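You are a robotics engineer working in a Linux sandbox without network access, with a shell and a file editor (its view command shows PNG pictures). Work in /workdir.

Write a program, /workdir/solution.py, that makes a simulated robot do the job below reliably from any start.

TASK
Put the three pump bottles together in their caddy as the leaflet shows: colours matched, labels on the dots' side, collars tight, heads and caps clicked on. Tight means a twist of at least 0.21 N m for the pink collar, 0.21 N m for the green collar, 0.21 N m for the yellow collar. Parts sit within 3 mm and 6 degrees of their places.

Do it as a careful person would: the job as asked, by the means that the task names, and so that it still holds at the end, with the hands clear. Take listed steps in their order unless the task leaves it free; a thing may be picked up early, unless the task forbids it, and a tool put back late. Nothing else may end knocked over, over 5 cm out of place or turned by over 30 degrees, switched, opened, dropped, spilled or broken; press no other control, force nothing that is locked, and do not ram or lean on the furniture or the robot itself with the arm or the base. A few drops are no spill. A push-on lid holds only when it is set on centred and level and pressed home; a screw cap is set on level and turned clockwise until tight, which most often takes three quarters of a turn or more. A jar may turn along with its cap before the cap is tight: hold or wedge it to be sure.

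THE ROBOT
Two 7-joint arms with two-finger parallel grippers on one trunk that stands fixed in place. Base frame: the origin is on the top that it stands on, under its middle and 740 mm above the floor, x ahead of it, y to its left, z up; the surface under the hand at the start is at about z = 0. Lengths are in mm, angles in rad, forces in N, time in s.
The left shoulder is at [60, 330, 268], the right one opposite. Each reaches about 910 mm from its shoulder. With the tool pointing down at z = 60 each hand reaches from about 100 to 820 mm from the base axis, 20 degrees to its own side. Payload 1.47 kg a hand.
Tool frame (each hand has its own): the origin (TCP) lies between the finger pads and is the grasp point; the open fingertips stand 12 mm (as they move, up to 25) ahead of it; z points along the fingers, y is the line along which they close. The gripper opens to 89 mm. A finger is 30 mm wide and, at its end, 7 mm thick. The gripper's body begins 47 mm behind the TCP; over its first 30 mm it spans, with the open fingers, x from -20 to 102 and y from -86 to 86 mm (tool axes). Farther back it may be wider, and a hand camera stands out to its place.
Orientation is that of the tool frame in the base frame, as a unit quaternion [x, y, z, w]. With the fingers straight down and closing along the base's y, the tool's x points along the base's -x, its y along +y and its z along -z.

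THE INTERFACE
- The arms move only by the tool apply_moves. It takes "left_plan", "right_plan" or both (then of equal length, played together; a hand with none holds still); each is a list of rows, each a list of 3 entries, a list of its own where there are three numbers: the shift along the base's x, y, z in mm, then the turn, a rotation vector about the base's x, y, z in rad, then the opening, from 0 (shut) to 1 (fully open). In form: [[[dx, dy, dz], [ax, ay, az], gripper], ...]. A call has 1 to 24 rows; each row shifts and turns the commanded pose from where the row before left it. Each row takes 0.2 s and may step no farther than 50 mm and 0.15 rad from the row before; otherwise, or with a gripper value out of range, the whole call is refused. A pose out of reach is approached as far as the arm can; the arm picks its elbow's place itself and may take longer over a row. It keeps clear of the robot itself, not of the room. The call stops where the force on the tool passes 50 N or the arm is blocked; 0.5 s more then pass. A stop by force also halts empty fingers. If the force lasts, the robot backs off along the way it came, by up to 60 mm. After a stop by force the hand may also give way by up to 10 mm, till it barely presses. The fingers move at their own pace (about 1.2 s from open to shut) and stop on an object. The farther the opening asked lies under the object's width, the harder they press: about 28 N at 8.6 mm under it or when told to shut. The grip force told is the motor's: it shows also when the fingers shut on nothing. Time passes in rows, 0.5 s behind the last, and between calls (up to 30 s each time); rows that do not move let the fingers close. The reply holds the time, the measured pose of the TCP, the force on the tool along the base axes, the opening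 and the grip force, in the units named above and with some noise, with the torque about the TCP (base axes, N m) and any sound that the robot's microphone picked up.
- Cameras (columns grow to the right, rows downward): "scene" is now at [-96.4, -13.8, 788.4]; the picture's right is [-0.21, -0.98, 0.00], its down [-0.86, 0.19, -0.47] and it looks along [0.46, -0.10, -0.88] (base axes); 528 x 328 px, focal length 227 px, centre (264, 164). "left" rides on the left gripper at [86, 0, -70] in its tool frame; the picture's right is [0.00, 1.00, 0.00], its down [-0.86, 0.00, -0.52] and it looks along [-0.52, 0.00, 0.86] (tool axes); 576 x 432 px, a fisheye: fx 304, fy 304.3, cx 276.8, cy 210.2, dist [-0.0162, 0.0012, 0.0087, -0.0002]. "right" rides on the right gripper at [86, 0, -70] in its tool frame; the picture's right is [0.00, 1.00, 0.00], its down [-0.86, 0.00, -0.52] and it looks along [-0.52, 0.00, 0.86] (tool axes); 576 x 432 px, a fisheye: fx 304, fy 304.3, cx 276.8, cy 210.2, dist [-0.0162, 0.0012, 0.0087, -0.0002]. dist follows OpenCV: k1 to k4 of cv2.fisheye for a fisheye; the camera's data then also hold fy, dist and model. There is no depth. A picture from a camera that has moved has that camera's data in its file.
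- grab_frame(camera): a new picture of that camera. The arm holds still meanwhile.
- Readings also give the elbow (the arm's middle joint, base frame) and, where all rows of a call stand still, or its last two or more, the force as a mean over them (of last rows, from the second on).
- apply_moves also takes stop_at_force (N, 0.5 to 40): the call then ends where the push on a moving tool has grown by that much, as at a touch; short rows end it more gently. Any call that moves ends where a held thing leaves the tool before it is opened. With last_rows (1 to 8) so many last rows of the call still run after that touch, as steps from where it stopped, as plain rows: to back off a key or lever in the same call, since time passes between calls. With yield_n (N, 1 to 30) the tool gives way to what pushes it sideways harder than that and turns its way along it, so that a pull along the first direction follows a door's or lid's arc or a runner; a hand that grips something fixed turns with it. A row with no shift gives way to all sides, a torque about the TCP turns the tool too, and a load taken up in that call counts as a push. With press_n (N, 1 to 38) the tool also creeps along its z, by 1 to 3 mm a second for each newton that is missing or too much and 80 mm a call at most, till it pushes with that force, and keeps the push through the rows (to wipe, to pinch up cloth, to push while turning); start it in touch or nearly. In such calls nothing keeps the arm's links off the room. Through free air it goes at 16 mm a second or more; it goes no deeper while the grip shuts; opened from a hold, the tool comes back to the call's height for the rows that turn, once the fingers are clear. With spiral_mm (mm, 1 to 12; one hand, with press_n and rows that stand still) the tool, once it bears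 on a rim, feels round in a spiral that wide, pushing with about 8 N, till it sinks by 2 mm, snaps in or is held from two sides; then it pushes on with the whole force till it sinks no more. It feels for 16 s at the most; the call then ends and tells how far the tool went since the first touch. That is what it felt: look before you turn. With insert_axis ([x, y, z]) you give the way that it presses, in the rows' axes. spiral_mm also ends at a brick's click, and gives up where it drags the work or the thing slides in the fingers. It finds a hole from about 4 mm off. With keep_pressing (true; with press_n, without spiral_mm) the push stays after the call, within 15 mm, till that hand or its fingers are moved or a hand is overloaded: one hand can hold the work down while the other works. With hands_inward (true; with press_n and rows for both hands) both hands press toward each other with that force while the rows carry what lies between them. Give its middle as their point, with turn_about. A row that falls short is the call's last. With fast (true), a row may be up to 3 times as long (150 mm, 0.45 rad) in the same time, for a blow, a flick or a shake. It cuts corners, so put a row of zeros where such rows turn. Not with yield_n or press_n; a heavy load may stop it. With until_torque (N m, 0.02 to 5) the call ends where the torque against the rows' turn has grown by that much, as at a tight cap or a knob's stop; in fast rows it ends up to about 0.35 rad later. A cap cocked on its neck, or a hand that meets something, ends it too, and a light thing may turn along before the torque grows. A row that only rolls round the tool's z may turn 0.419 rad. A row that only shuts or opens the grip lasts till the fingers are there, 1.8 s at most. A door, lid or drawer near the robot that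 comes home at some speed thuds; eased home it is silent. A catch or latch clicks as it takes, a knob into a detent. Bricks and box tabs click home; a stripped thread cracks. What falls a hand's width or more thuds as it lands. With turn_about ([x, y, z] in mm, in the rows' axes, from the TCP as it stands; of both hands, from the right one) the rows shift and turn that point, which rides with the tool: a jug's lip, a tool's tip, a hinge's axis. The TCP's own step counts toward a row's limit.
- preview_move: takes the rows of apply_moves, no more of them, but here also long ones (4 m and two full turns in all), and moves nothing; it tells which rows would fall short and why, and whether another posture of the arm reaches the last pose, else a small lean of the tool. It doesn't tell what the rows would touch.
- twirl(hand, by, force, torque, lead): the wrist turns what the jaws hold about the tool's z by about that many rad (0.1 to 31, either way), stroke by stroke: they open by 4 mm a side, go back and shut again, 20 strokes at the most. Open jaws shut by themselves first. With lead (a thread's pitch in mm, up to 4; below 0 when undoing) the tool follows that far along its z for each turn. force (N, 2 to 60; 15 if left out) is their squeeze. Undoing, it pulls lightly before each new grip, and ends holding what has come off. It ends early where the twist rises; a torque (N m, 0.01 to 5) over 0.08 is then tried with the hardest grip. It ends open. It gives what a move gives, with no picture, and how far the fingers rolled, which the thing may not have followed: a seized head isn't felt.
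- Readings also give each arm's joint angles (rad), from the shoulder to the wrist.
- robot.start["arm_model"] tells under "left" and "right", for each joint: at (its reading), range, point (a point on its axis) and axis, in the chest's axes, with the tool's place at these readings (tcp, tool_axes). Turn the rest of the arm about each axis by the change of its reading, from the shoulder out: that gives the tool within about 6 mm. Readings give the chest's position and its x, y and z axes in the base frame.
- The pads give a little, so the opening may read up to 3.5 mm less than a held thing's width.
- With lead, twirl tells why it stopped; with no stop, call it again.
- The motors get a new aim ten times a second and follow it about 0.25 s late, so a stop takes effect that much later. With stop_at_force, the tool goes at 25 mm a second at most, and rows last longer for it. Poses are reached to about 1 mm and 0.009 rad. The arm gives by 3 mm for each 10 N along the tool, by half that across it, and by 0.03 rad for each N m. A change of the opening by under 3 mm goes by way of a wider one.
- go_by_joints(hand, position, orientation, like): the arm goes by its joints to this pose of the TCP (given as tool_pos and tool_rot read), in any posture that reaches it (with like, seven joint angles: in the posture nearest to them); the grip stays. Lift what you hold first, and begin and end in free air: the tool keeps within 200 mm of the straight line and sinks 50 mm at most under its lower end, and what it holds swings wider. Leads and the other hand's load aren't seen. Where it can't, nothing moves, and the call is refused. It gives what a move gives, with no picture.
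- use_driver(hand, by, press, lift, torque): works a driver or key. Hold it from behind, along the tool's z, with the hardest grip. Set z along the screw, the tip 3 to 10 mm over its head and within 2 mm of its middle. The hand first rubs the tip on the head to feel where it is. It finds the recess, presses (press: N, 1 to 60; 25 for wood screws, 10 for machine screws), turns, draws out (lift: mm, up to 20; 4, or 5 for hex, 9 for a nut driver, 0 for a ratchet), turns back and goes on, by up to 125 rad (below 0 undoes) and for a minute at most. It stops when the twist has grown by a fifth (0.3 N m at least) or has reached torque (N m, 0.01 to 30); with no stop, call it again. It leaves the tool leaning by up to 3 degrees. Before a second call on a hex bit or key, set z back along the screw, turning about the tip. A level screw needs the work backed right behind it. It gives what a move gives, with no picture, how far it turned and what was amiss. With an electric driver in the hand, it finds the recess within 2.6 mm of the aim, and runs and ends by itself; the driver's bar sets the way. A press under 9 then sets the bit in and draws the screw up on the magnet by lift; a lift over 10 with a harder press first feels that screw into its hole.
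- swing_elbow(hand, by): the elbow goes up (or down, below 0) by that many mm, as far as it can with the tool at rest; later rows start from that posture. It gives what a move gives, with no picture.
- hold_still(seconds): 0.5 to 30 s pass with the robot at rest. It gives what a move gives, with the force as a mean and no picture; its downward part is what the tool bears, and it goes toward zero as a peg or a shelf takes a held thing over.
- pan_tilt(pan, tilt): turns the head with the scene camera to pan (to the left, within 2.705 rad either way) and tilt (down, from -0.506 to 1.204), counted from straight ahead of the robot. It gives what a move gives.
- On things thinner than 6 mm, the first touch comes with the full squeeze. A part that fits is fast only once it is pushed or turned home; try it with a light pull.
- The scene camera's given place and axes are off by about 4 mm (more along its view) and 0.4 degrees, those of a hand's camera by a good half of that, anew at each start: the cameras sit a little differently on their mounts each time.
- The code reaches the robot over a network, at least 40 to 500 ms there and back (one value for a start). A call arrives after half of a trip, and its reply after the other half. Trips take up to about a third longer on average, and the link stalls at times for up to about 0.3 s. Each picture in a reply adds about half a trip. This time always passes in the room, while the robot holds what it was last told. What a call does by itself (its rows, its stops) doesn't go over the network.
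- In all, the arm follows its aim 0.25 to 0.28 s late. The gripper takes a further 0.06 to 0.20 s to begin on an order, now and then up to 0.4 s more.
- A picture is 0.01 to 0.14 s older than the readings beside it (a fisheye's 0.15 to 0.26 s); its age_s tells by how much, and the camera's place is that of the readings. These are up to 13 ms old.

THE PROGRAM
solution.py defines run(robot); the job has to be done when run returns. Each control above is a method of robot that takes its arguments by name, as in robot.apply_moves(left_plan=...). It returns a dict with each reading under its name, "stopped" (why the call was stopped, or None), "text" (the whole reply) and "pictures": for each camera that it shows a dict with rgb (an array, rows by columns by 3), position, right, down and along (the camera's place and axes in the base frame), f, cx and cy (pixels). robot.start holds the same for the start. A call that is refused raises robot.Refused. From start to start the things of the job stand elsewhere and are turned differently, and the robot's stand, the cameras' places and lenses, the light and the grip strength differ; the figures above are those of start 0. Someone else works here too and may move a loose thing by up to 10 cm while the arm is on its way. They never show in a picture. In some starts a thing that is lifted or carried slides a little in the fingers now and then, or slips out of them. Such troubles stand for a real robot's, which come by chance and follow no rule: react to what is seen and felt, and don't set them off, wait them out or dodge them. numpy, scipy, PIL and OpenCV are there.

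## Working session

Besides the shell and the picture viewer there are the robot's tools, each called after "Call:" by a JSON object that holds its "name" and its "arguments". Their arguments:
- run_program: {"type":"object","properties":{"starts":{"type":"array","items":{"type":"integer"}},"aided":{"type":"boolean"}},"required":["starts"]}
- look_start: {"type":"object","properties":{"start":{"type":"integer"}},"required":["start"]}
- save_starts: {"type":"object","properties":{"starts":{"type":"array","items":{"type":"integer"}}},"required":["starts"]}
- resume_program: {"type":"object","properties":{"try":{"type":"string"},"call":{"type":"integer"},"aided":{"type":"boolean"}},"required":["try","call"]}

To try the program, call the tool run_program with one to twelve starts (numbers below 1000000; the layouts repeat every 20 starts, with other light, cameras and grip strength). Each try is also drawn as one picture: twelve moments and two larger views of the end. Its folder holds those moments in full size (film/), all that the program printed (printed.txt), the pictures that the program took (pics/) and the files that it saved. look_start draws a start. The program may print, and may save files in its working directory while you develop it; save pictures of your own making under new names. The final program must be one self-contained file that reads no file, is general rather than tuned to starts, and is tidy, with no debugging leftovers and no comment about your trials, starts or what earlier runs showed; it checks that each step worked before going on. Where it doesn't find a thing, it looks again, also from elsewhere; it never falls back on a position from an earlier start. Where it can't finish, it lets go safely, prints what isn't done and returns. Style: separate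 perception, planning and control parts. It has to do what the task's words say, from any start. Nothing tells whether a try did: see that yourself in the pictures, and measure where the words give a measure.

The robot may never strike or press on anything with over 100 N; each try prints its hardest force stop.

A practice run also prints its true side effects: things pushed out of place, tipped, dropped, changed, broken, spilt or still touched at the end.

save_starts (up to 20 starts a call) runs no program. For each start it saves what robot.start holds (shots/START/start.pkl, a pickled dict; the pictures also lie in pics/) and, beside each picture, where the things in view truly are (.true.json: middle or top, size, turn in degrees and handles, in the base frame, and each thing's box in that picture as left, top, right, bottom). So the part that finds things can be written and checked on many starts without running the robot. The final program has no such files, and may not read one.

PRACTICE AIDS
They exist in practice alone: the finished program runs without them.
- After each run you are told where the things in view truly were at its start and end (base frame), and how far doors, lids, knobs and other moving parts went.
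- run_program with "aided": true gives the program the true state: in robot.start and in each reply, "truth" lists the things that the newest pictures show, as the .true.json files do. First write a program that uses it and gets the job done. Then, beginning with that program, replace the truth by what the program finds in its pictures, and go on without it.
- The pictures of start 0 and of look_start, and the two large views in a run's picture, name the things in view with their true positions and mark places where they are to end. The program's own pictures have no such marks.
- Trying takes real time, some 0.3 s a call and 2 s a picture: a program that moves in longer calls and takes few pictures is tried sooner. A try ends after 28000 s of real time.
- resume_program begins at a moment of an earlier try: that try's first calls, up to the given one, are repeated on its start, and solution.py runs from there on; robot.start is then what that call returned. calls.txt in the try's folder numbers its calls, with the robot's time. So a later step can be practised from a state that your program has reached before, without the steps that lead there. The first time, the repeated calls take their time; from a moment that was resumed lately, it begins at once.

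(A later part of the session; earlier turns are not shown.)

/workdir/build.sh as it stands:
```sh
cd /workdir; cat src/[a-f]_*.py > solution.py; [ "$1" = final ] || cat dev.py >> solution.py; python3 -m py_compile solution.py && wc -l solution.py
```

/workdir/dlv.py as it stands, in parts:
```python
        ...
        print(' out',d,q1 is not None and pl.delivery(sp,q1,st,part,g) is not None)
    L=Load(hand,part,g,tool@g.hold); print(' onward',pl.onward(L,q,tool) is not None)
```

```bash
cd /workdir; sed -n 450,890p src/c_perception.py
```

```text
                    weights = np.maximum((mark.normals @ pose[:3, :3].T * unit(towards)).sum(1) - 0.2, 0)
                weights *= seen * (250 / norm(towards)) ** 2
                if not weights.any():
                    continue
                weights *= Solid.union([others, view.robot_solid]).first_hit(view.eye, points) > 1
                values = view.layer(name, view.colours(pixels[None]))[0]
                if mark.reference is not None:
                    reference = view.project(to_outer(pose, mark.reference))[0]
                    values = values - view.layer(name, view.colours(reference[None]))[0]
                total += (weights * np.clip(values - mark.threshold, -0.25, 0.25)).mean()
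                weight += weights.mean()
            score += mark.gain * total / weight
        return score

    def label_score(self, bottle, pose, views):
        return self.mark_score(bottle, pose, views, bottle.shape.marks[:1])

    def choose_lookalike(self, thing):
        """Turns the thing to the one among its like poses that its marks speak for.

        Gives their score, and its lead over the best pose that is turned clearly otherwise.
        """
        views = self.views_of(thing, 30 if thing.kind == "bottle" else 4)
        poses = [thing.pose @ lookalike for lookalike in thing.shape.lookalikes]
        scores = [self.mark_score(thing, pose, views) + 0.4 * (pose[2, 2] > 0.5) for pose in poses]
        thing.pose = poses[np.argmax(scores)]
        rivals = [score for score, pose in zip(scores, poses) if np.trace(pose[:3, :3].T @ thing.pose[:3, :3]) < 2.2]
        return max(scores), max(scores) - max(rivals, default=-1.0)

    def resting_heights(self, thing, place, rotation):
        """The heights at which the part's lowest point may be; an upright pump can only hang."""
        if thing.kind == "pump" and rotation[2, 2] > 0.95:
            return [RACK_HEIGHT + thing.shape.vertices[:, 2].min()]
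        return self.supports(place) if place[2] < RACK_HEIGHT else []

    def resting_prior(self, thing, lean=0.27, gap=4.5):
        """The prior for a part that stands or lies flat on a surface, if it is within that lean and gap over one."""
        shape, rotation = thing.shape, thing.pose[:3, :3]
        up = rotation[2]
        lying_round = thing.kind != "bottle" and abs(up[2]) < 0.7
        flat = unit(up * [1, 1, 0]) if lying_round else np.round(up / abs(up).max() * 0.51)
        correction = np.cross(rotation @ flat, Z)
        if norm(correction) > lean:
            return None
        pose = turned(thing.pose, correction, thing.middle)
        solid_vertices = shape.blocks[0].corners if thing.kind == "head" else shape.vertices
        bottom = to_outer(pose, solid_vertices)[:, 2].min()
        rise = min((height - bottom for height in self.resting_heights(thing, thing.middle, rotation)),
                   key=abs, default=math.inf)
        if not -gap < rise < 3 * gap:
            return None
        along = unit(pose[:3, 2] * [1, 1, 0]) if lying_round else X
        axes = np.column_stack([along, np.cross(Z, along), Z])
        return Prior(shifted(pose, Z * rise), axes, [15, 15, 0.1, 0.3 if lying_round else 0.002, 0.002, 0.3])

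    def refine(self, part, reaches=(5, 3, 2)):
        """Fits a loose part to the pictures that show it."""
        views = self.views_of(part)
        sway = 0.01 if part.kind == "pump" and tilt_of(part.pose) < 0.1 else 0.3
        self.fit([(part, views, loose_prior(part.pose, angle=sway))], reaches)
        marks, lead = self.choose_lookalike(part)
        self.fit([(part, views, loose_prior(part.pose, angle=sway))], (2, 2))
        sunk = min(self.supports(part.middle)) - to_outer(part.pose, part.shape.vertices)[:, 2].min()
        quality, prior = self.quality(part, views) - 0.04 * max(sunk - 2, 0), self.resting_prior(part)
        fits = [Fit(quality + 0.05 * marks, quality, lead, part.pose)]
        if prior and views:
            sight = sum(unit(view.eye - part.middle) for view in views)
            rise = part.at(prior.anchor).middle[2] - part.middle[2]
            part.pose = shifted(prior.anchor, sight * [1, 1, 0] * rise / sight[2])
            self.fit([(part, views, prior)], (3, 2, 2))
            quality = self.quality(part, views)
            fits.append(Fit(quality + 0.05 * marks + 0.08, quality, lead, part.pose))
        best = max(fits, key=lambda fit: fit.merit)
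        part.pose = best.pose
        return best

    # -- Finding things

    def evidence(self, thing, views, trust=True):
        """For each view, where it shows the thing's colour and how much each pixel counts.

        With trust, the other things are taken to be where they were last seen.
        """
        known = [other for other in self.things([thing]) if trust and other.kind not in ("leaflet", "post")]
        twins = [other for other in known if other.colour == thing.colour]
        big = [other.solid for other in self.things() if other.kind in ("leaflet", "post")]
        triples = []
        for view in views:
            values = np.clip(view.layer(thing.colour) / thing.shape.tint * 3 - 0.9, 0, 1)
            weights = view.free_pixels(Solid.union([view.robot_solid, *big])) * ~view.cover(twins)
            triples.append((view, values, weights * np.where(view.cover(known), 0.3 + 0.7 * values, 1)))
        return triples

    def candidate_places(self, thing, evidence, near):
        """The places at which the pictures agree most on a patch of the thing's colour and size."""
        heights = [{"bottle": 25, "cap": 25, "pump": RACK_HEIGHT + 8}.get(thing.kind, 11)]
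        if near is not None:
            heights += [CADDY_HEIGHT + 10] + [8] * (thing.kind == "pump")
        radius = {"bottle": 22, "cap": 17, "collar": 13}.get(thing.kind, 7) / 4
        found = []
        for height in heights:
            grid = self.table_grid(4, height)
            votes = vote(evidence, grid)
            scores = ndimage.gaussian_filter(votes, radius / 2)
            scores -= 0.6 * ndimage.gaussian_filter(votes, radius * 1.8)
            if near is not None:
                scores *= 1 / (1 + (norm((grid - near)[..., :2]) / 400) ** 2)
            found += [(scores[index], grid[index]) for index in peaks(scores, 3, 9)]
        found.sort(key=lambda entry: -entry[0])
        return [place for score, place in found[:3] if score > max(0.08, 0.5 * found[0][0])]

    def find(self, part, near=None):
        """Searches the pictures that still hold for the part, and gives the best fit."""
        fits = [NO_FIT if part.pose is None else self.refine(part)]
        views = [view for view in self.views if view.number >= part.since]
        evidence = self.evidence(part, views)
        matches = []
        for place in self.candidate_places(part, evidence, near):
            shown = [triple for triple in evidence if triple[0].project(place)[1]]
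            matches += match_template(shown, part, place,
                                      lambda rotation: self.resting_heights(part, place, rotation))
        matches.sort(key=lambda match: -match[0])
        for score, pose in matches[:7]:
            if score > 0.75 * matches[0][0]:
                part.pose = pose
                fits.append(self.refine(part, (6, 4, 3, 2)))
        best = max(fits, key=lambda fit: fit.merit)
        if best.pose is not None and best.quality < 0.6 and (part.kind != "pump" or tilt_of(best.pose) > 0.1):
            for twist in np.vstack([np.eye(3), -np.eye(3)]) * [0.2, 0.2, 0.4]:
                part.pose = best.pose @ turned(np.eye(4), twist, part.shape.middle)
                fits.append(self.refine(part, (9, 7, 5, 4, 3, 2)))
            best = max(fits, key=lambda fit: fit.merit)
        part.pose = best.pose if best.quality > FAIR_FIT else None
        return best

    def learn_table_colour(self):
        grid = self.table_grid(12, 0).reshape(-1, 3)
        for camera in self.cameras.values():
            logs = []
            for view in (view for view in self.views if view.camera is camera):
                pixels, seen = view.project(grid)
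                seen &= view.robot_solid.first_hit(view.eye, grid) > 1
                logs.append(np.log(view.colours(pixels[None])[0][seen] + 1.0))
            logs = np.vstack(logs)
            camera.balance(np.exp(np.median(logs - logs[:, 1:2], 0) + np.median(logs[:, 1])))

    def find_table(self):
        """Finds the table's edges, which also tell where the walls are."""
        grid = lattice(np.arange(-260, 860, 4), np.arange(-1060, 860, 4), [0])[:, :, 0]
        evidence = [(view, view.layer("luma"), view.free_pixels(view.robot_solid)) for view in self.views]
        luma = vote(evidence, grid, 0.01)
        corner = grid[0, 0, :2].copy()
        for axis, cells in enumerate((TABLE_SIZE // 4).astype(int)):
            slopes = ndimage.gaussian_filter1d(luma, 1, axis, order=1)
            steps = abs(np.clip(slopes, -0.08, 0.08).mean(1 - axis))
            corner[axis] += 4 * np.argmax(steps[:-cells] + steps[cells:])
        self.table = np.array([corner, corner + TABLE_SIZE])

    def find_leaflet(self):
        """Finds the leaning sheet from its print: the plane that holds most of the raised features."""
        points = triangulate_features(self.views)
        points = points[(points[:, 2] > 25) & (points[:, 2] < 275) & (abs(points[:, 0] - 550) < 250)]
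        feet = points - points[:, 2:] * LEAFLET_SHEET[:3, 2] / LEAFLET_SHEET[2, 2]
        best, best_angle = feet[:0], 0.0
        for angle in np.arange(-0.3, 0.3, 0.01):
            depths = feet @ level(angle)
            for depth in np.arange(300, 700, 3):
                if (abs(depths - depth) < 5).sum() > len(best):
                    best, best_angle = feet[abs(depths - depth) < 5], angle
        if len(best) >= 15:
            axes = turn(Z * best_angle)
            depths, sides = (best @ axes)[:, :2].T
            sides = max((sides[(sides >= start) & (sides < start + 420)] for start in sides), key=len)
            middle = [np.median(depths), (sides.min() + sides.max()) / 2, 0]
            self.leaflet.pose = make_pose(axes @ middle, axes)
            views = self.views_of(self.leaflet, 10)
            play = max(210 - np.ptp(sides) / 2, 4)
            poses = [self.leaflet.pose @ make_pose(Y * side) for side in np.arange(-play, play, 2)]
            self.leaflet.pose = max(poses, key=lambda pose: self.quality(self.leaflet.at(pose), views))

    def caddy_guesses(self, views):
        """Poses of the caddy at which the pictures show the rims of three pockets."""
        evidence = []
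        for view in views:
            luma = view.layer("luma")
            detail = np.clip(luma - cv2.GaussianBlur(luma, (0, 0), 6), -0.2, 0.2)
            evidence.append((view, detail, view.free_pixels(view.robot_solid)))
        grid = self.table_grid(2.5, CADDY_HEIGHT, 60)
        relief = vote(evidence, grid, 1.5).astype(np.float32)
        span = np.arange(-44, 45) * 2.5
        pockets = Solid.of(self.caddy.shape.contours[1:])
        scores = []
        for angle in circle(72)[:36]:
            flat = lattice(span, span, [CADDY_HEIGHT]).reshape(-1, 3) @ turn(Z * angle)
            inside = Solid(pockets.frames, pockets.halves + Z * 50, pockets.radii).distance(flat)
            kernel = (np.sign(inside) * (abs(inside) < 6)).reshape(len(span), -1)
            scores.append(cv2.filter2D(relief, -1, kernel - (kernel != 0) * kernel.sum() / abs(kernel).sum()))
        return [make_pose(grid[row, column] * [1, 1, 0], turn(Z * circle(72)[index]))
                for index, row, column in peaks(np.array(scores), 3, 9)]

    def find_caddy(self):
        """Finds the empty caddy, whichever way round; gives the quality."""
        caddy, results = self.caddy, []
        for caddy.pose in self.caddy_guesses(self.views):
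            views = self.views_of(caddy, 8)
            self.fit([(caddy, views, upright_prior(caddy.pose))], (6, 4, 3))
            results.append((self.quality(caddy, views), caddy.pose))
        quality, caddy.pose = max(results, key=lambda result: result[0])
        return quality

    def dots_score(self, pose):
        """How strongly the pictures show the three dots where this pose of the caddy puts them."""
        score = 0.0
        for colour, x in POCKETS.items():
            dot = to_outer(pose, [[x, -38, 20]])
            others = Solid.union(part.solid for part in self.things([self.caddy]))
            total, weight = 0.0, 0.1
            for view in self.views_of(self.caddy, 20):
                pixels, seen = view.project(dot)
                facing = -pose[:3, 1] @ unit(view.eye - dot[0]) - 0.2
                if seen[0] and facing > 0 and Solid.union([others, view.robot_solid]).first_hit(view.eye, dot) > 1:
                    total += facing * (min(view.layer(colour, view.colours(pixels[None]))[0, 0], 0.3) - 0.1)
                    weight += facing
            score += total / weight
        return score

    def orient_caddy(self):
        """Turns the caddy's frame so that the dots face its -y; gives the lead over the other way."""
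        poses = [self.caddy.pose, self.caddy.pose @ make_pose(rotation=turn(Z * math.pi))]
        scores = [self.dots_score(pose) for pose in poses]
        self.caddy.pose = poses[np.argmax(scores)]
        return abs(scores[0] - scores[1])

    def find_boards(self):
        self.boards = []
        wood = Thing("board", "wood")
        grid = self.table_grid(5, BOARD_HEIGHT)
        votes = vote(self.evidence(wood, self.views), grid)
        scores = ndimage.uniform_filter(votes, 49, mode="constant")
        for index in peaks(scores, 2, 60):
            if scores[index] > 0.35:
                board = Thing("board", "wood", make_pose(grid[index] * [1, 1, 0]))
                self.fit([(board, self.views_of(board, 8), upright_prior(board.pose))], (14, 10, 7, 5, 3, 2))
                self.boards.append(board)

    def find_rack(self):
        """The rack is where the pumps hang in a row; two of them are enough to tell."""
        fits = [self.find(self.parts["pump", colour]) for colour in COLOURS]
        feet = [fit.pose[:3, 3] * [1, 1, 0] for fit in fits if fit.quality > NO_MATCH]
        options = []
        for first, second in itertools.permutations(feet, 2):
            for pitches in (1, 2):
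                if abs(norm(second - first) - pitches * RACK_PITCH) < 7:
                    pose = make_pose(first + (second - first) / pitches, turn(Z * (heading(second - first) + TAU / 4)))
                    rack = self.rack.at(pose)
                    filled = (norm(np.array(feet) - pose[:3, 3]) < RACK_PITCH + 7).sum()
                    options.append((filled + pitches / 20 + self.quality(rack, self.views_of(rack)), pose))
        self.rack.pose = max(options, key=lambda option: option[0], default=(0, None))[1]

    def find_furniture(self):
        """Finds everything but the loose parts; gives the first thing that is missing, if any."""
        if len({view.camera for view in self.views}) < len(self.cameras):
            return self.caddy
        self.learn_table_colour()
        self.find_table()
        if self.find_caddy() > NO_MATCH:
            self.calibrate()
        if self.quality(self.caddy, self.views_of(self.caddy, 8)) < FAIR_FIT:
            return self.caddy
        self.find_table()
        self.find_leaflet()
        self.find_boards()
        self.find_rack()
        return next((thing for thing in (self.rack, self.leaflet) if thing.pose is None), None)

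    def find_parts(self):
        """Finds the loose parts, the big ones first so that they are not mistaken for the small."""
        for kind in ("bottle", "pump", "cap", "collar", "head"):
            for colour in COLOURS:
                part = self.parts[kind, colour]
                if not part.seated:
                    self.find(part, part.last_place)

    def calibrate(self):
        """Learns how the cameras sit on their mounts from the caddy and the parts that rest flat."""
        jobs = [(self.caddy, self.views_of(self.caddy, 24), upright_prior(self.caddy.pose))]
        for part in self.parts.values():
            prior = part.pose is not None and part.kind in ("bottle", "collar") and self.resting_prior(part, 0.02, 1.0)
            if prior:
                jobs.append((part, self.views_of(part, 10), prior))
        self.fit(jobs, (5, 3, 2, 2), calibrate=True)

    # -- Keeping up with changes

    def still_there(self, part, first):
        """Whether the pictures from that number on show the part where it is believed to be.

        None if they do not tell.
        """
        trial = part.at(part.pose)
        trial.since = first
        views = self.views_of(trial)
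        if sum(edges.expected for edges in self.edges(trial, views, 2)) < 25:
            return None
        self.refine(trial, (7, 5, 3, 2))
        quality = self.quality(trial, views)
        if quality > FAIR_FIT:
            return all(norm(np.cross(trial.middle - part.middle, unit(view.eye - part.middle))) < 4 for view in views)
        return None if quality > NO_MATCH else False

    def update(self, part, first):
        """Fits the part anew, forgetting the pictures before that number if it has moved since."""
        if part.pose is not None:
            part.last_place = part.middle
            if self.still_there(part, first) is False:
                part.since = max(part.since, first)
        return self.find(part, part.last_place)

    def update_neighbours(self, part, place, first):
        """Looks in the newest pictures for other parts near a place that are not where they were."""
        for other in self.loose_parts():
            if other is not part and norm((other.middle - place)[:2]) < 260 and self.still_there(other, first) is False:
                trial = other.at(None)
                trial.since = first
                if self.find(trial, other.middle).quality > GOOD_FIT and norm(trial.middle - other.middle) < 130:
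                    other.pose, other.since = trial.pose, first

    def seated_parts(self, kinds=STEPS, colours=COLOURS):
        return [part for part in self.parts.values() if part.seated and part.kind in kinds and part.colour in colours]

    def follow(self, things, riders, views, reaches=(5, 3, 2), play=1.5, least=NO_MATCH):
        """Shifts and turns upright things as one, with their riders, till they fit the pictures.

        Tells whether one of them then has more than the least quality; if none has, nothing moves.
        """
        poses = [thing.pose for thing in things + riders]
        pivot, stiffness, total = things[0].middle, np.diag(np.array([play, play, 0.3]) ** -2), np.zeros(3)
        for reach in reaches:
            rows = [(edge_slopes(edges, pivot)[:, [0, 1, 5]], edges.offsets, edge_weights(edges, thing))
                    for thing in things for edges in self.edges(thing, views, reach)]
            step = robust_step(*map(np.concatenate, zip(*rows)), stiffness, -total, 0.5 + reach / 2)
            total += step
            for thing in things + riders:
                thing.pose = shifted(turned(thing.pose, Z * step[2], pivot), step * [1, 1, 0])
        if any(self.quality(thing, views) > least for thing in things):
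            return True
        for thing, pose in zip(things + riders, poses):
            thing.pose = pose
        return False

    def follow_set(self, views):
        """Fits the caddy together with its bottles; tells whether the pictures show them."""
        things, riders = [self.caddy] + self.seated_parts(STEPS[:1]), self.seated_parts(STEPS[1:])
        return any(self.follow(things, riders, views, reaches, 15.0, FAIR_FIT)
                   for reaches in ((5, 3, 2), (14, 10, 7, 5, 3, 2)))

    def follow_base(self, part, views):
        """Fits what the part goes onto, within its play in the set; tells whether that is in its place."""
        if part.kind == "bottle":
            self.follow([self.caddy], [], views)
            return True
        bottle, *stack = self.seated_parts(colours=[part.colour])
        in_place = self.follow([bottle], stack, views)
        if part.kind == "head":
            self.follow(stack[:1], [], views, least=FAIR_FIT)
        return in_place

    def is_raised(self, bottle, views, lift):
        """Whether the pictures show a seated bottle well above its seat, by up to the lift, rather than in it."""
        rises = np.arange(6, lift + 3)
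        raised = max(self.quality(bottle.at(shifted(bottle.pose, Z * rise)), views) for rise in rises)
        return raised > self.quality(bottle, views) + 0.1

    def place_set(self, pose):
        """Puts the caddy there, with what it holds."""
        shift, rotation = difference(pose, self.caddy.pose)
        for thing in self.seated_parts() + [self.caddy]:
            thing.pose = shifted(turned(thing.pose, Z * rotation[2], self.caddy.middle), shift * [1, 1, 0])

    def find_set(self, first):
        """Finds the caddy anew by its pockets or its bottles, in the pictures from that number on."""
        caddy, old = self.caddy, self.caddy.pose
        caddy.since = first
        views = [view for view in self.views if view.number >= first]
        guesses = [pose if pose[:3, 0] @ old[:3, 0] > 0 else pose @ make_pose(rotation=turn(Z * math.pi))
                   for pose in self.caddy_guesses(views)]
        places = [(POCKETS[bottle.colour], place * [1, 1, 0]) for bottle in self.seated_parts(STEPS[:1])
                  for place in self.candidate_places(bottle, self.evidence(bottle, views, False), bottle.middle)]
        for (x, place), (next_x, next_place) in itertools.combinations(places, 2):
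            if next_x > x and abs(norm(next_place - place) - (next_x - x)) < 15:
                along = unit(next_place - place)
                guesses.append(make_pose(place - x * along, turn(Z * heading(along))))
        results = [(NO_MATCH, old)]
        for guess in [old] + guesses:
            self.place_set(guess)
            nearest = self.views_of(caddy, 8)
            if nearest and self.follow_set(nearest):
                things = [caddy] + self.seated_parts(STEPS[:1])
                results.append((np.mean([self.quality(thing, nearest) for thing in things]), caddy.pose))
        self.place_set(max(results, key=lambda result: result[0])[1])

    def rests_in_seat(self, part):
        """Whether a part that needs no fastening is already where it belongs."""
        shift, rotation = difference(part.pose, self.seat(part))
        angle = tilt_of(part.pose) if part.kind == "pump" else norm(rotation)
        return part.kind in ("bottle", "pump") and norm(shift) < 3 and angle < 0.09

    def seat_offset(self, part, views):
        """The part's Offset from its seat, or None if the pictures do not show it there."""
        seat = self.seat(part)
        trial = part.at(seat)
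        spin = 0.15 if part.kind == "head" else 0.01
        self.fit([(trial, views, Prior(seat, np.eye(3), [0.4, 0.4, 6, 0.03, 0.03, spin]))], (12, 8, 5, 3, 2, 2))
        if self.quality(trial, views) < FAIR_FIT:
            return None
        shift, rotation = difference(trial.pose, seat)
        return Offset(shift[2], norm(rotation[:2]), rotation[2])

    def fit_hold(self, part, tool, hold, view, spin):
        """The part's pose in the tool frame, where it may have slid or have turned about its axis by about spin.

        One camera tells distance poorly, so the part is taken to have stayed put unless the picture speaks against it.
        """
        anchor = tool @ hold
        along = anchor[:3, 2] if abs(hold[1, 2]) < 0.5 else tool[:3, 2]
        axes = np.column_stack([np.cross(tool[:3, 1], along), tool[:3, 1], along])
        slant = norm(np.cross(along, tool[:3, 2]))

        def attempt(slide, across, lengthwise, swing, reaches):
            trial = part.at(shifted(anchor, along * slide))
            self.fit([(trial, [view], Prior(trial.pose, axes, [across, 0.3, lengthwise, 0.006, swing, spin]))], reaches)
            return self.quality(trial, [view]), trial

        firm_quality, firm = attempt(0, 0.8, 0.25, 0.01, (5, 3, 2))
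        play = (0.2 if part.kind == "pump" else 1.0) + 5 * slant
        swing = 0.02 + 0.2 * slant * (part.kind not in ("collar", "head"))
        fits = [attempt(0, play, 6, swing, (20, 14, 9, 6, 4, 3, 2))]
        fits += [attempt(slide, play, 2, swing, (4, 3, 2)) for slide in (-9, -6, -3, 0, 3, 6, 9)]
        free_quality, free = max(fits, key=lambda fit: fit[0])
        slid = free_quality > firm_quality + 0.15 or norm(firm.middle - part.at(anchor).middle) > 1.8
        return inverse(tool) @ (free if slid else firm).pose
```

```bash
cd /workdir; cat src/a_geometry.py
```

```text
"""Puts three pump bottles together in their caddy.

The file has six parts: geometry, models, perception, planning, control and the job.
Lengths are in mm, angles in rad, forces in N. A pose is a 4 x 4 matrix in the base frame.
"""
import contextlib
import copy
import functools
import heapq
import itertools
import math
from collections import namedtuple

import cv2
import numpy as np
from scipy import ndimage
from scipy.spatial.transform import Rotation

# ======================================================================================
# Geometry
# ======================================================================================

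X, Y, Z = np.eye(3)
TAU = 2 * math.pi


def turn(vector):
    """The rotation matrix of a rotation vector."""
    return cv2.Rodrigues(np.asarray(vector, float))[0]


def turn_vector(matrix):
    """The rotation vector of a rotation matrix."""
    return cv2.Rodrigues(np.ascontiguousarray(matrix))[0].ravel()


def make_pose(position=(0, 0, 0), rotation=None):
    pose = np.eye(4)
    pose[:3, 3] = position
    if rotation is not None:
        pose[:3, :3] = rotation
    return pose


def inverse(pose):
    return make_pose(-pose[:3, 3] @ pose[:3, :3], pose[:3, :3].T)


def to_outer(pose, points):
    """Points given in the pose's own frame, in the frame that the pose is given in."""
    return np.asarray(points) @ pose[:3, :3].T + pose[:3, 3]


def to_inner(pose, points):
    return (np.asarray(points) - pose[:3, 3]) @ pose[:3, :3]


def shifted(pose, shift):
    return make_pose(pose[:3, 3] + shift, pose[:3, :3])


def turned(pose, vector, pivot):
    """The pose turned by a rotation vector about a point."""
    rotation = turn(vector)
    return make_pose(pivot + rotation @ (pose[:3, 3] - pivot), rotation @ pose[:3, :3])


def difference(goal, start):
    """The shift and the rotation vector that lead from start to goal."""
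    return goal[:3, 3] - start[:3, 3], turn_vector(goal[:3, :3] @ start[:3, :3].T)


def norm(vectors):
    return np.sqrt(np.square(vectors).sum(-1))


def unit(vectors):
    return vectors / (norm(vectors)[..., None] + 1e-12)


def wrap(angle):
    return (angle + math.pi) % TAU - math.pi


def heading(vector):
    return math.atan2(vector[1], vector[0])


def level(angle):
    """The horizontal unit vector with that heading."""
    return np.array([math.cos(angle), math.sin(angle), 0.0])


def tilt_of(pose):
    """The angle between the pose's z axis and the vertical."""
    return math.acos(np.clip(pose[2, 2], -1, 1))


def circle(count):
    return np.arange(count) * TAU / count


def ring(radius, z, count=16):
    return np.array([radius * level(angle) + z * Z for angle in circle(count)])


def lattice(xs, ys, zs):
    """All combinations of the coordinates, as an array indexed by x, y, z."""
    return np.stack(np.meshgrid(xs, ys, zs, indexing="ij"), -1).astype(float)


def axes_along(z_axis):
    """A rotation matrix whose z axis points along the vector."""
    z_axis = unit(z_axis)
    x_axis = unit(np.cross(Y if abs(z_axis[1]) < 0.9 else X, z_axis))
    return np.column_stack([x_axis, np.cross(z_axis, x_axis), z_axis])


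class Block:
    """A prism with rounded upright edges: a box, a cylinder or anything between."""

    def __init__(self, frame, half, radius=0.0, white=False):
        self.frame, self.half, self.radius, self.white = frame, np.array(half, float), radius, white

    def corners(self):
        return self.vertices(4)

    def section(self, per_corner=7):
        """The corners of the cross-section, in order."""
        corners = []
        for quarter, signs in enumerate([(1, 1), (-1, 1), (-1, -1), (1, -1)]):
            for angle in (quarter + np.linspace(0, 1, per_corner if self.radius else 1)) * TAU / 4:
                corners.append(signs * (self.half[:2] - self.radius) + self.radius * level(angle)[:2])
        return np.array(corners)

    def vertices(self, per_corner=7):
        section = self.section(per_corner)
        ends = [np.column_stack([section, np.full(len(section), z)]) for z in (-self.half[2], self.half[2])]
        return to_outer(self.frame, np.vstack(ends))

    def surface(self, spacing):
        """Points that cover the block's faces and edges."""
        steps = [np.linspace(-half, half, math.ceil(2 * half / spacing) + 1) for half in self.half]
        points = lattice(*steps).reshape(-1, 3)
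        points = points[(abs(points) >= self.half - 1e-6).any(1)]
        if self.radius:
            core = np.clip(points[:, :2], self.radius - self.half[:2], self.half[:2] - self.radius)
            out = points[:, :2] - core
            points[:, :2] = core + out * np.minimum(1, self.radius / (norm(out) + 1e-9))[:, None]
        return to_outer(self.frame, points)


def box(xs, ys, zs, radius=0.0, frame=np.eye(4)):
    low, high = np.sort([xs, ys, zs], axis=1).T
    return Block(frame @ make_pose((low + high) / 2), (high - low) / 2, radius)


def rod(start, end, radius, white=False):
    start, end = np.array(start, float), np.array(end, float)
    frame = make_pose((start + end) / 2, axes_along(end - start))
    return Block(frame, (radius, radius, norm(end - start) / 2), radius, white)


def disc(radius, bottom, top, white=False):
    return rod(bottom * Z, top * Z, radius, white)


class Solid:
    """A set of blocks, packed for distance and line-of-sight tests."""

    SLABS = np.array([level(angle) for angle in circle(12)[:6]] + [Z])

    def __init__(self, frames, halves, radii):
        self.frames, self.halves, self.radii = frames, halves, radii

    @classmethod
    def of(cls, blocks):
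        return cls(np.array([block.frame for block in blocks]).reshape(-1, 4, 4),
                   np.array([block.half for block in blocks]).reshape(-1, 3),
                   np.array([block.radius for block in blocks], float))

    @classmethod
    def union(cls, solids):
        solids = [NOTHING] + list(solids)
        return cls(np.concatenate([solid.frames for solid in solids]),
                   np.concatenate([solid.halves for solid in solids]),
                   np.concatenate([solid.radii for solid in solids]))

    def at(self, pose):
        return Solid(pose @ self.frames, self.halves, self.radii)

    def only(self, choice):
        return Solid(self.frames[choice], self.halves[choice], self.radii[choice])

    def distance(self, points):
        """The signed distance of each point from the nearest block."""
        if not len(self.radii):
            return np.full(len(points), np.inf)
        out = abs((points - self.frames[:, None, :3, 3]) @ self.frames[:, :3, :3]) - self.halves[:, None]
        radii = self.radii[:, None]
        x, y, z = out[..., 0] + radii, out[..., 1] + radii, out[..., 2]
        side = np.hypot(np.maximum(x, 0), np.maximum(y, 0)) + np.minimum(np.maximum(x, y), 0) - radii
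        return (np.hypot(np.maximum(side, 0), np.maximum(z, 0)) + np.minimum(np.maximum(side, z), 0)).min(0)

    def first_hit(self, eye, points, grow=0.0):
        """Where the sight line to each point first meets a block: 0 at the eye, 1 at the point."""
        rays = points - eye
        misses = np.full(len(points), np.inf)
        if not len(points) or not len(self.radii):
            return misses
        middle = unit(rays.mean(0))
        spread = math.acos(np.clip((unit(rays) @ middle).min(), -1, 1))
        towards = self.frames[:, :3, 3] - eye
        sizes = (norm(self.halves) + abs(grow)) / norm(towards)
        sizes = np.where(sizes < 1, np.arcsin(np.minimum(sizes, 1)), math.pi)
        near = self.only(np.arccos(np.clip(unit(towards) @ middle, -1, 1)) < spread + sizes)
        if not len(near.radii):
            return misses
        rounding = near.radii[:, None] * [1, 1, 0]
        extents = (near.halves - rounding) @ abs(self.SLABS.T) + near.radii[:, None] * (1 - self.SLABS[:, 2])
        normals = near.frames[:, :3, :3] @ self.SLABS.T
        offsets = (near.frames[:, None, :3, 3] - eye) @ normals
        rates = 1 / (rays @ normals + 1e-9)
        middles, spans = offsets * rates, (extents[:, None] + grow) * abs(rates)
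        enter, leave = (middles - spans).max(2), (middles + spans).min(2)
        return np.where((enter < leave) & (leave > 0), enter, np.inf).min(0)


NOTHING = Solid.of([])
```

```bash
cd /workdir; sed -i 's/L=Load(hand,part,g,tool@g.hold)/import types; L=types.SimpleNamespace(hand=hand,part=part,grasp=g,body=b)/' dlv.py; python3 dlv.py runs/023_start145/deliver_*.txt | grep onward; sh build.sh
```

```text
 onward True
 onward True
2748 solution.py
```

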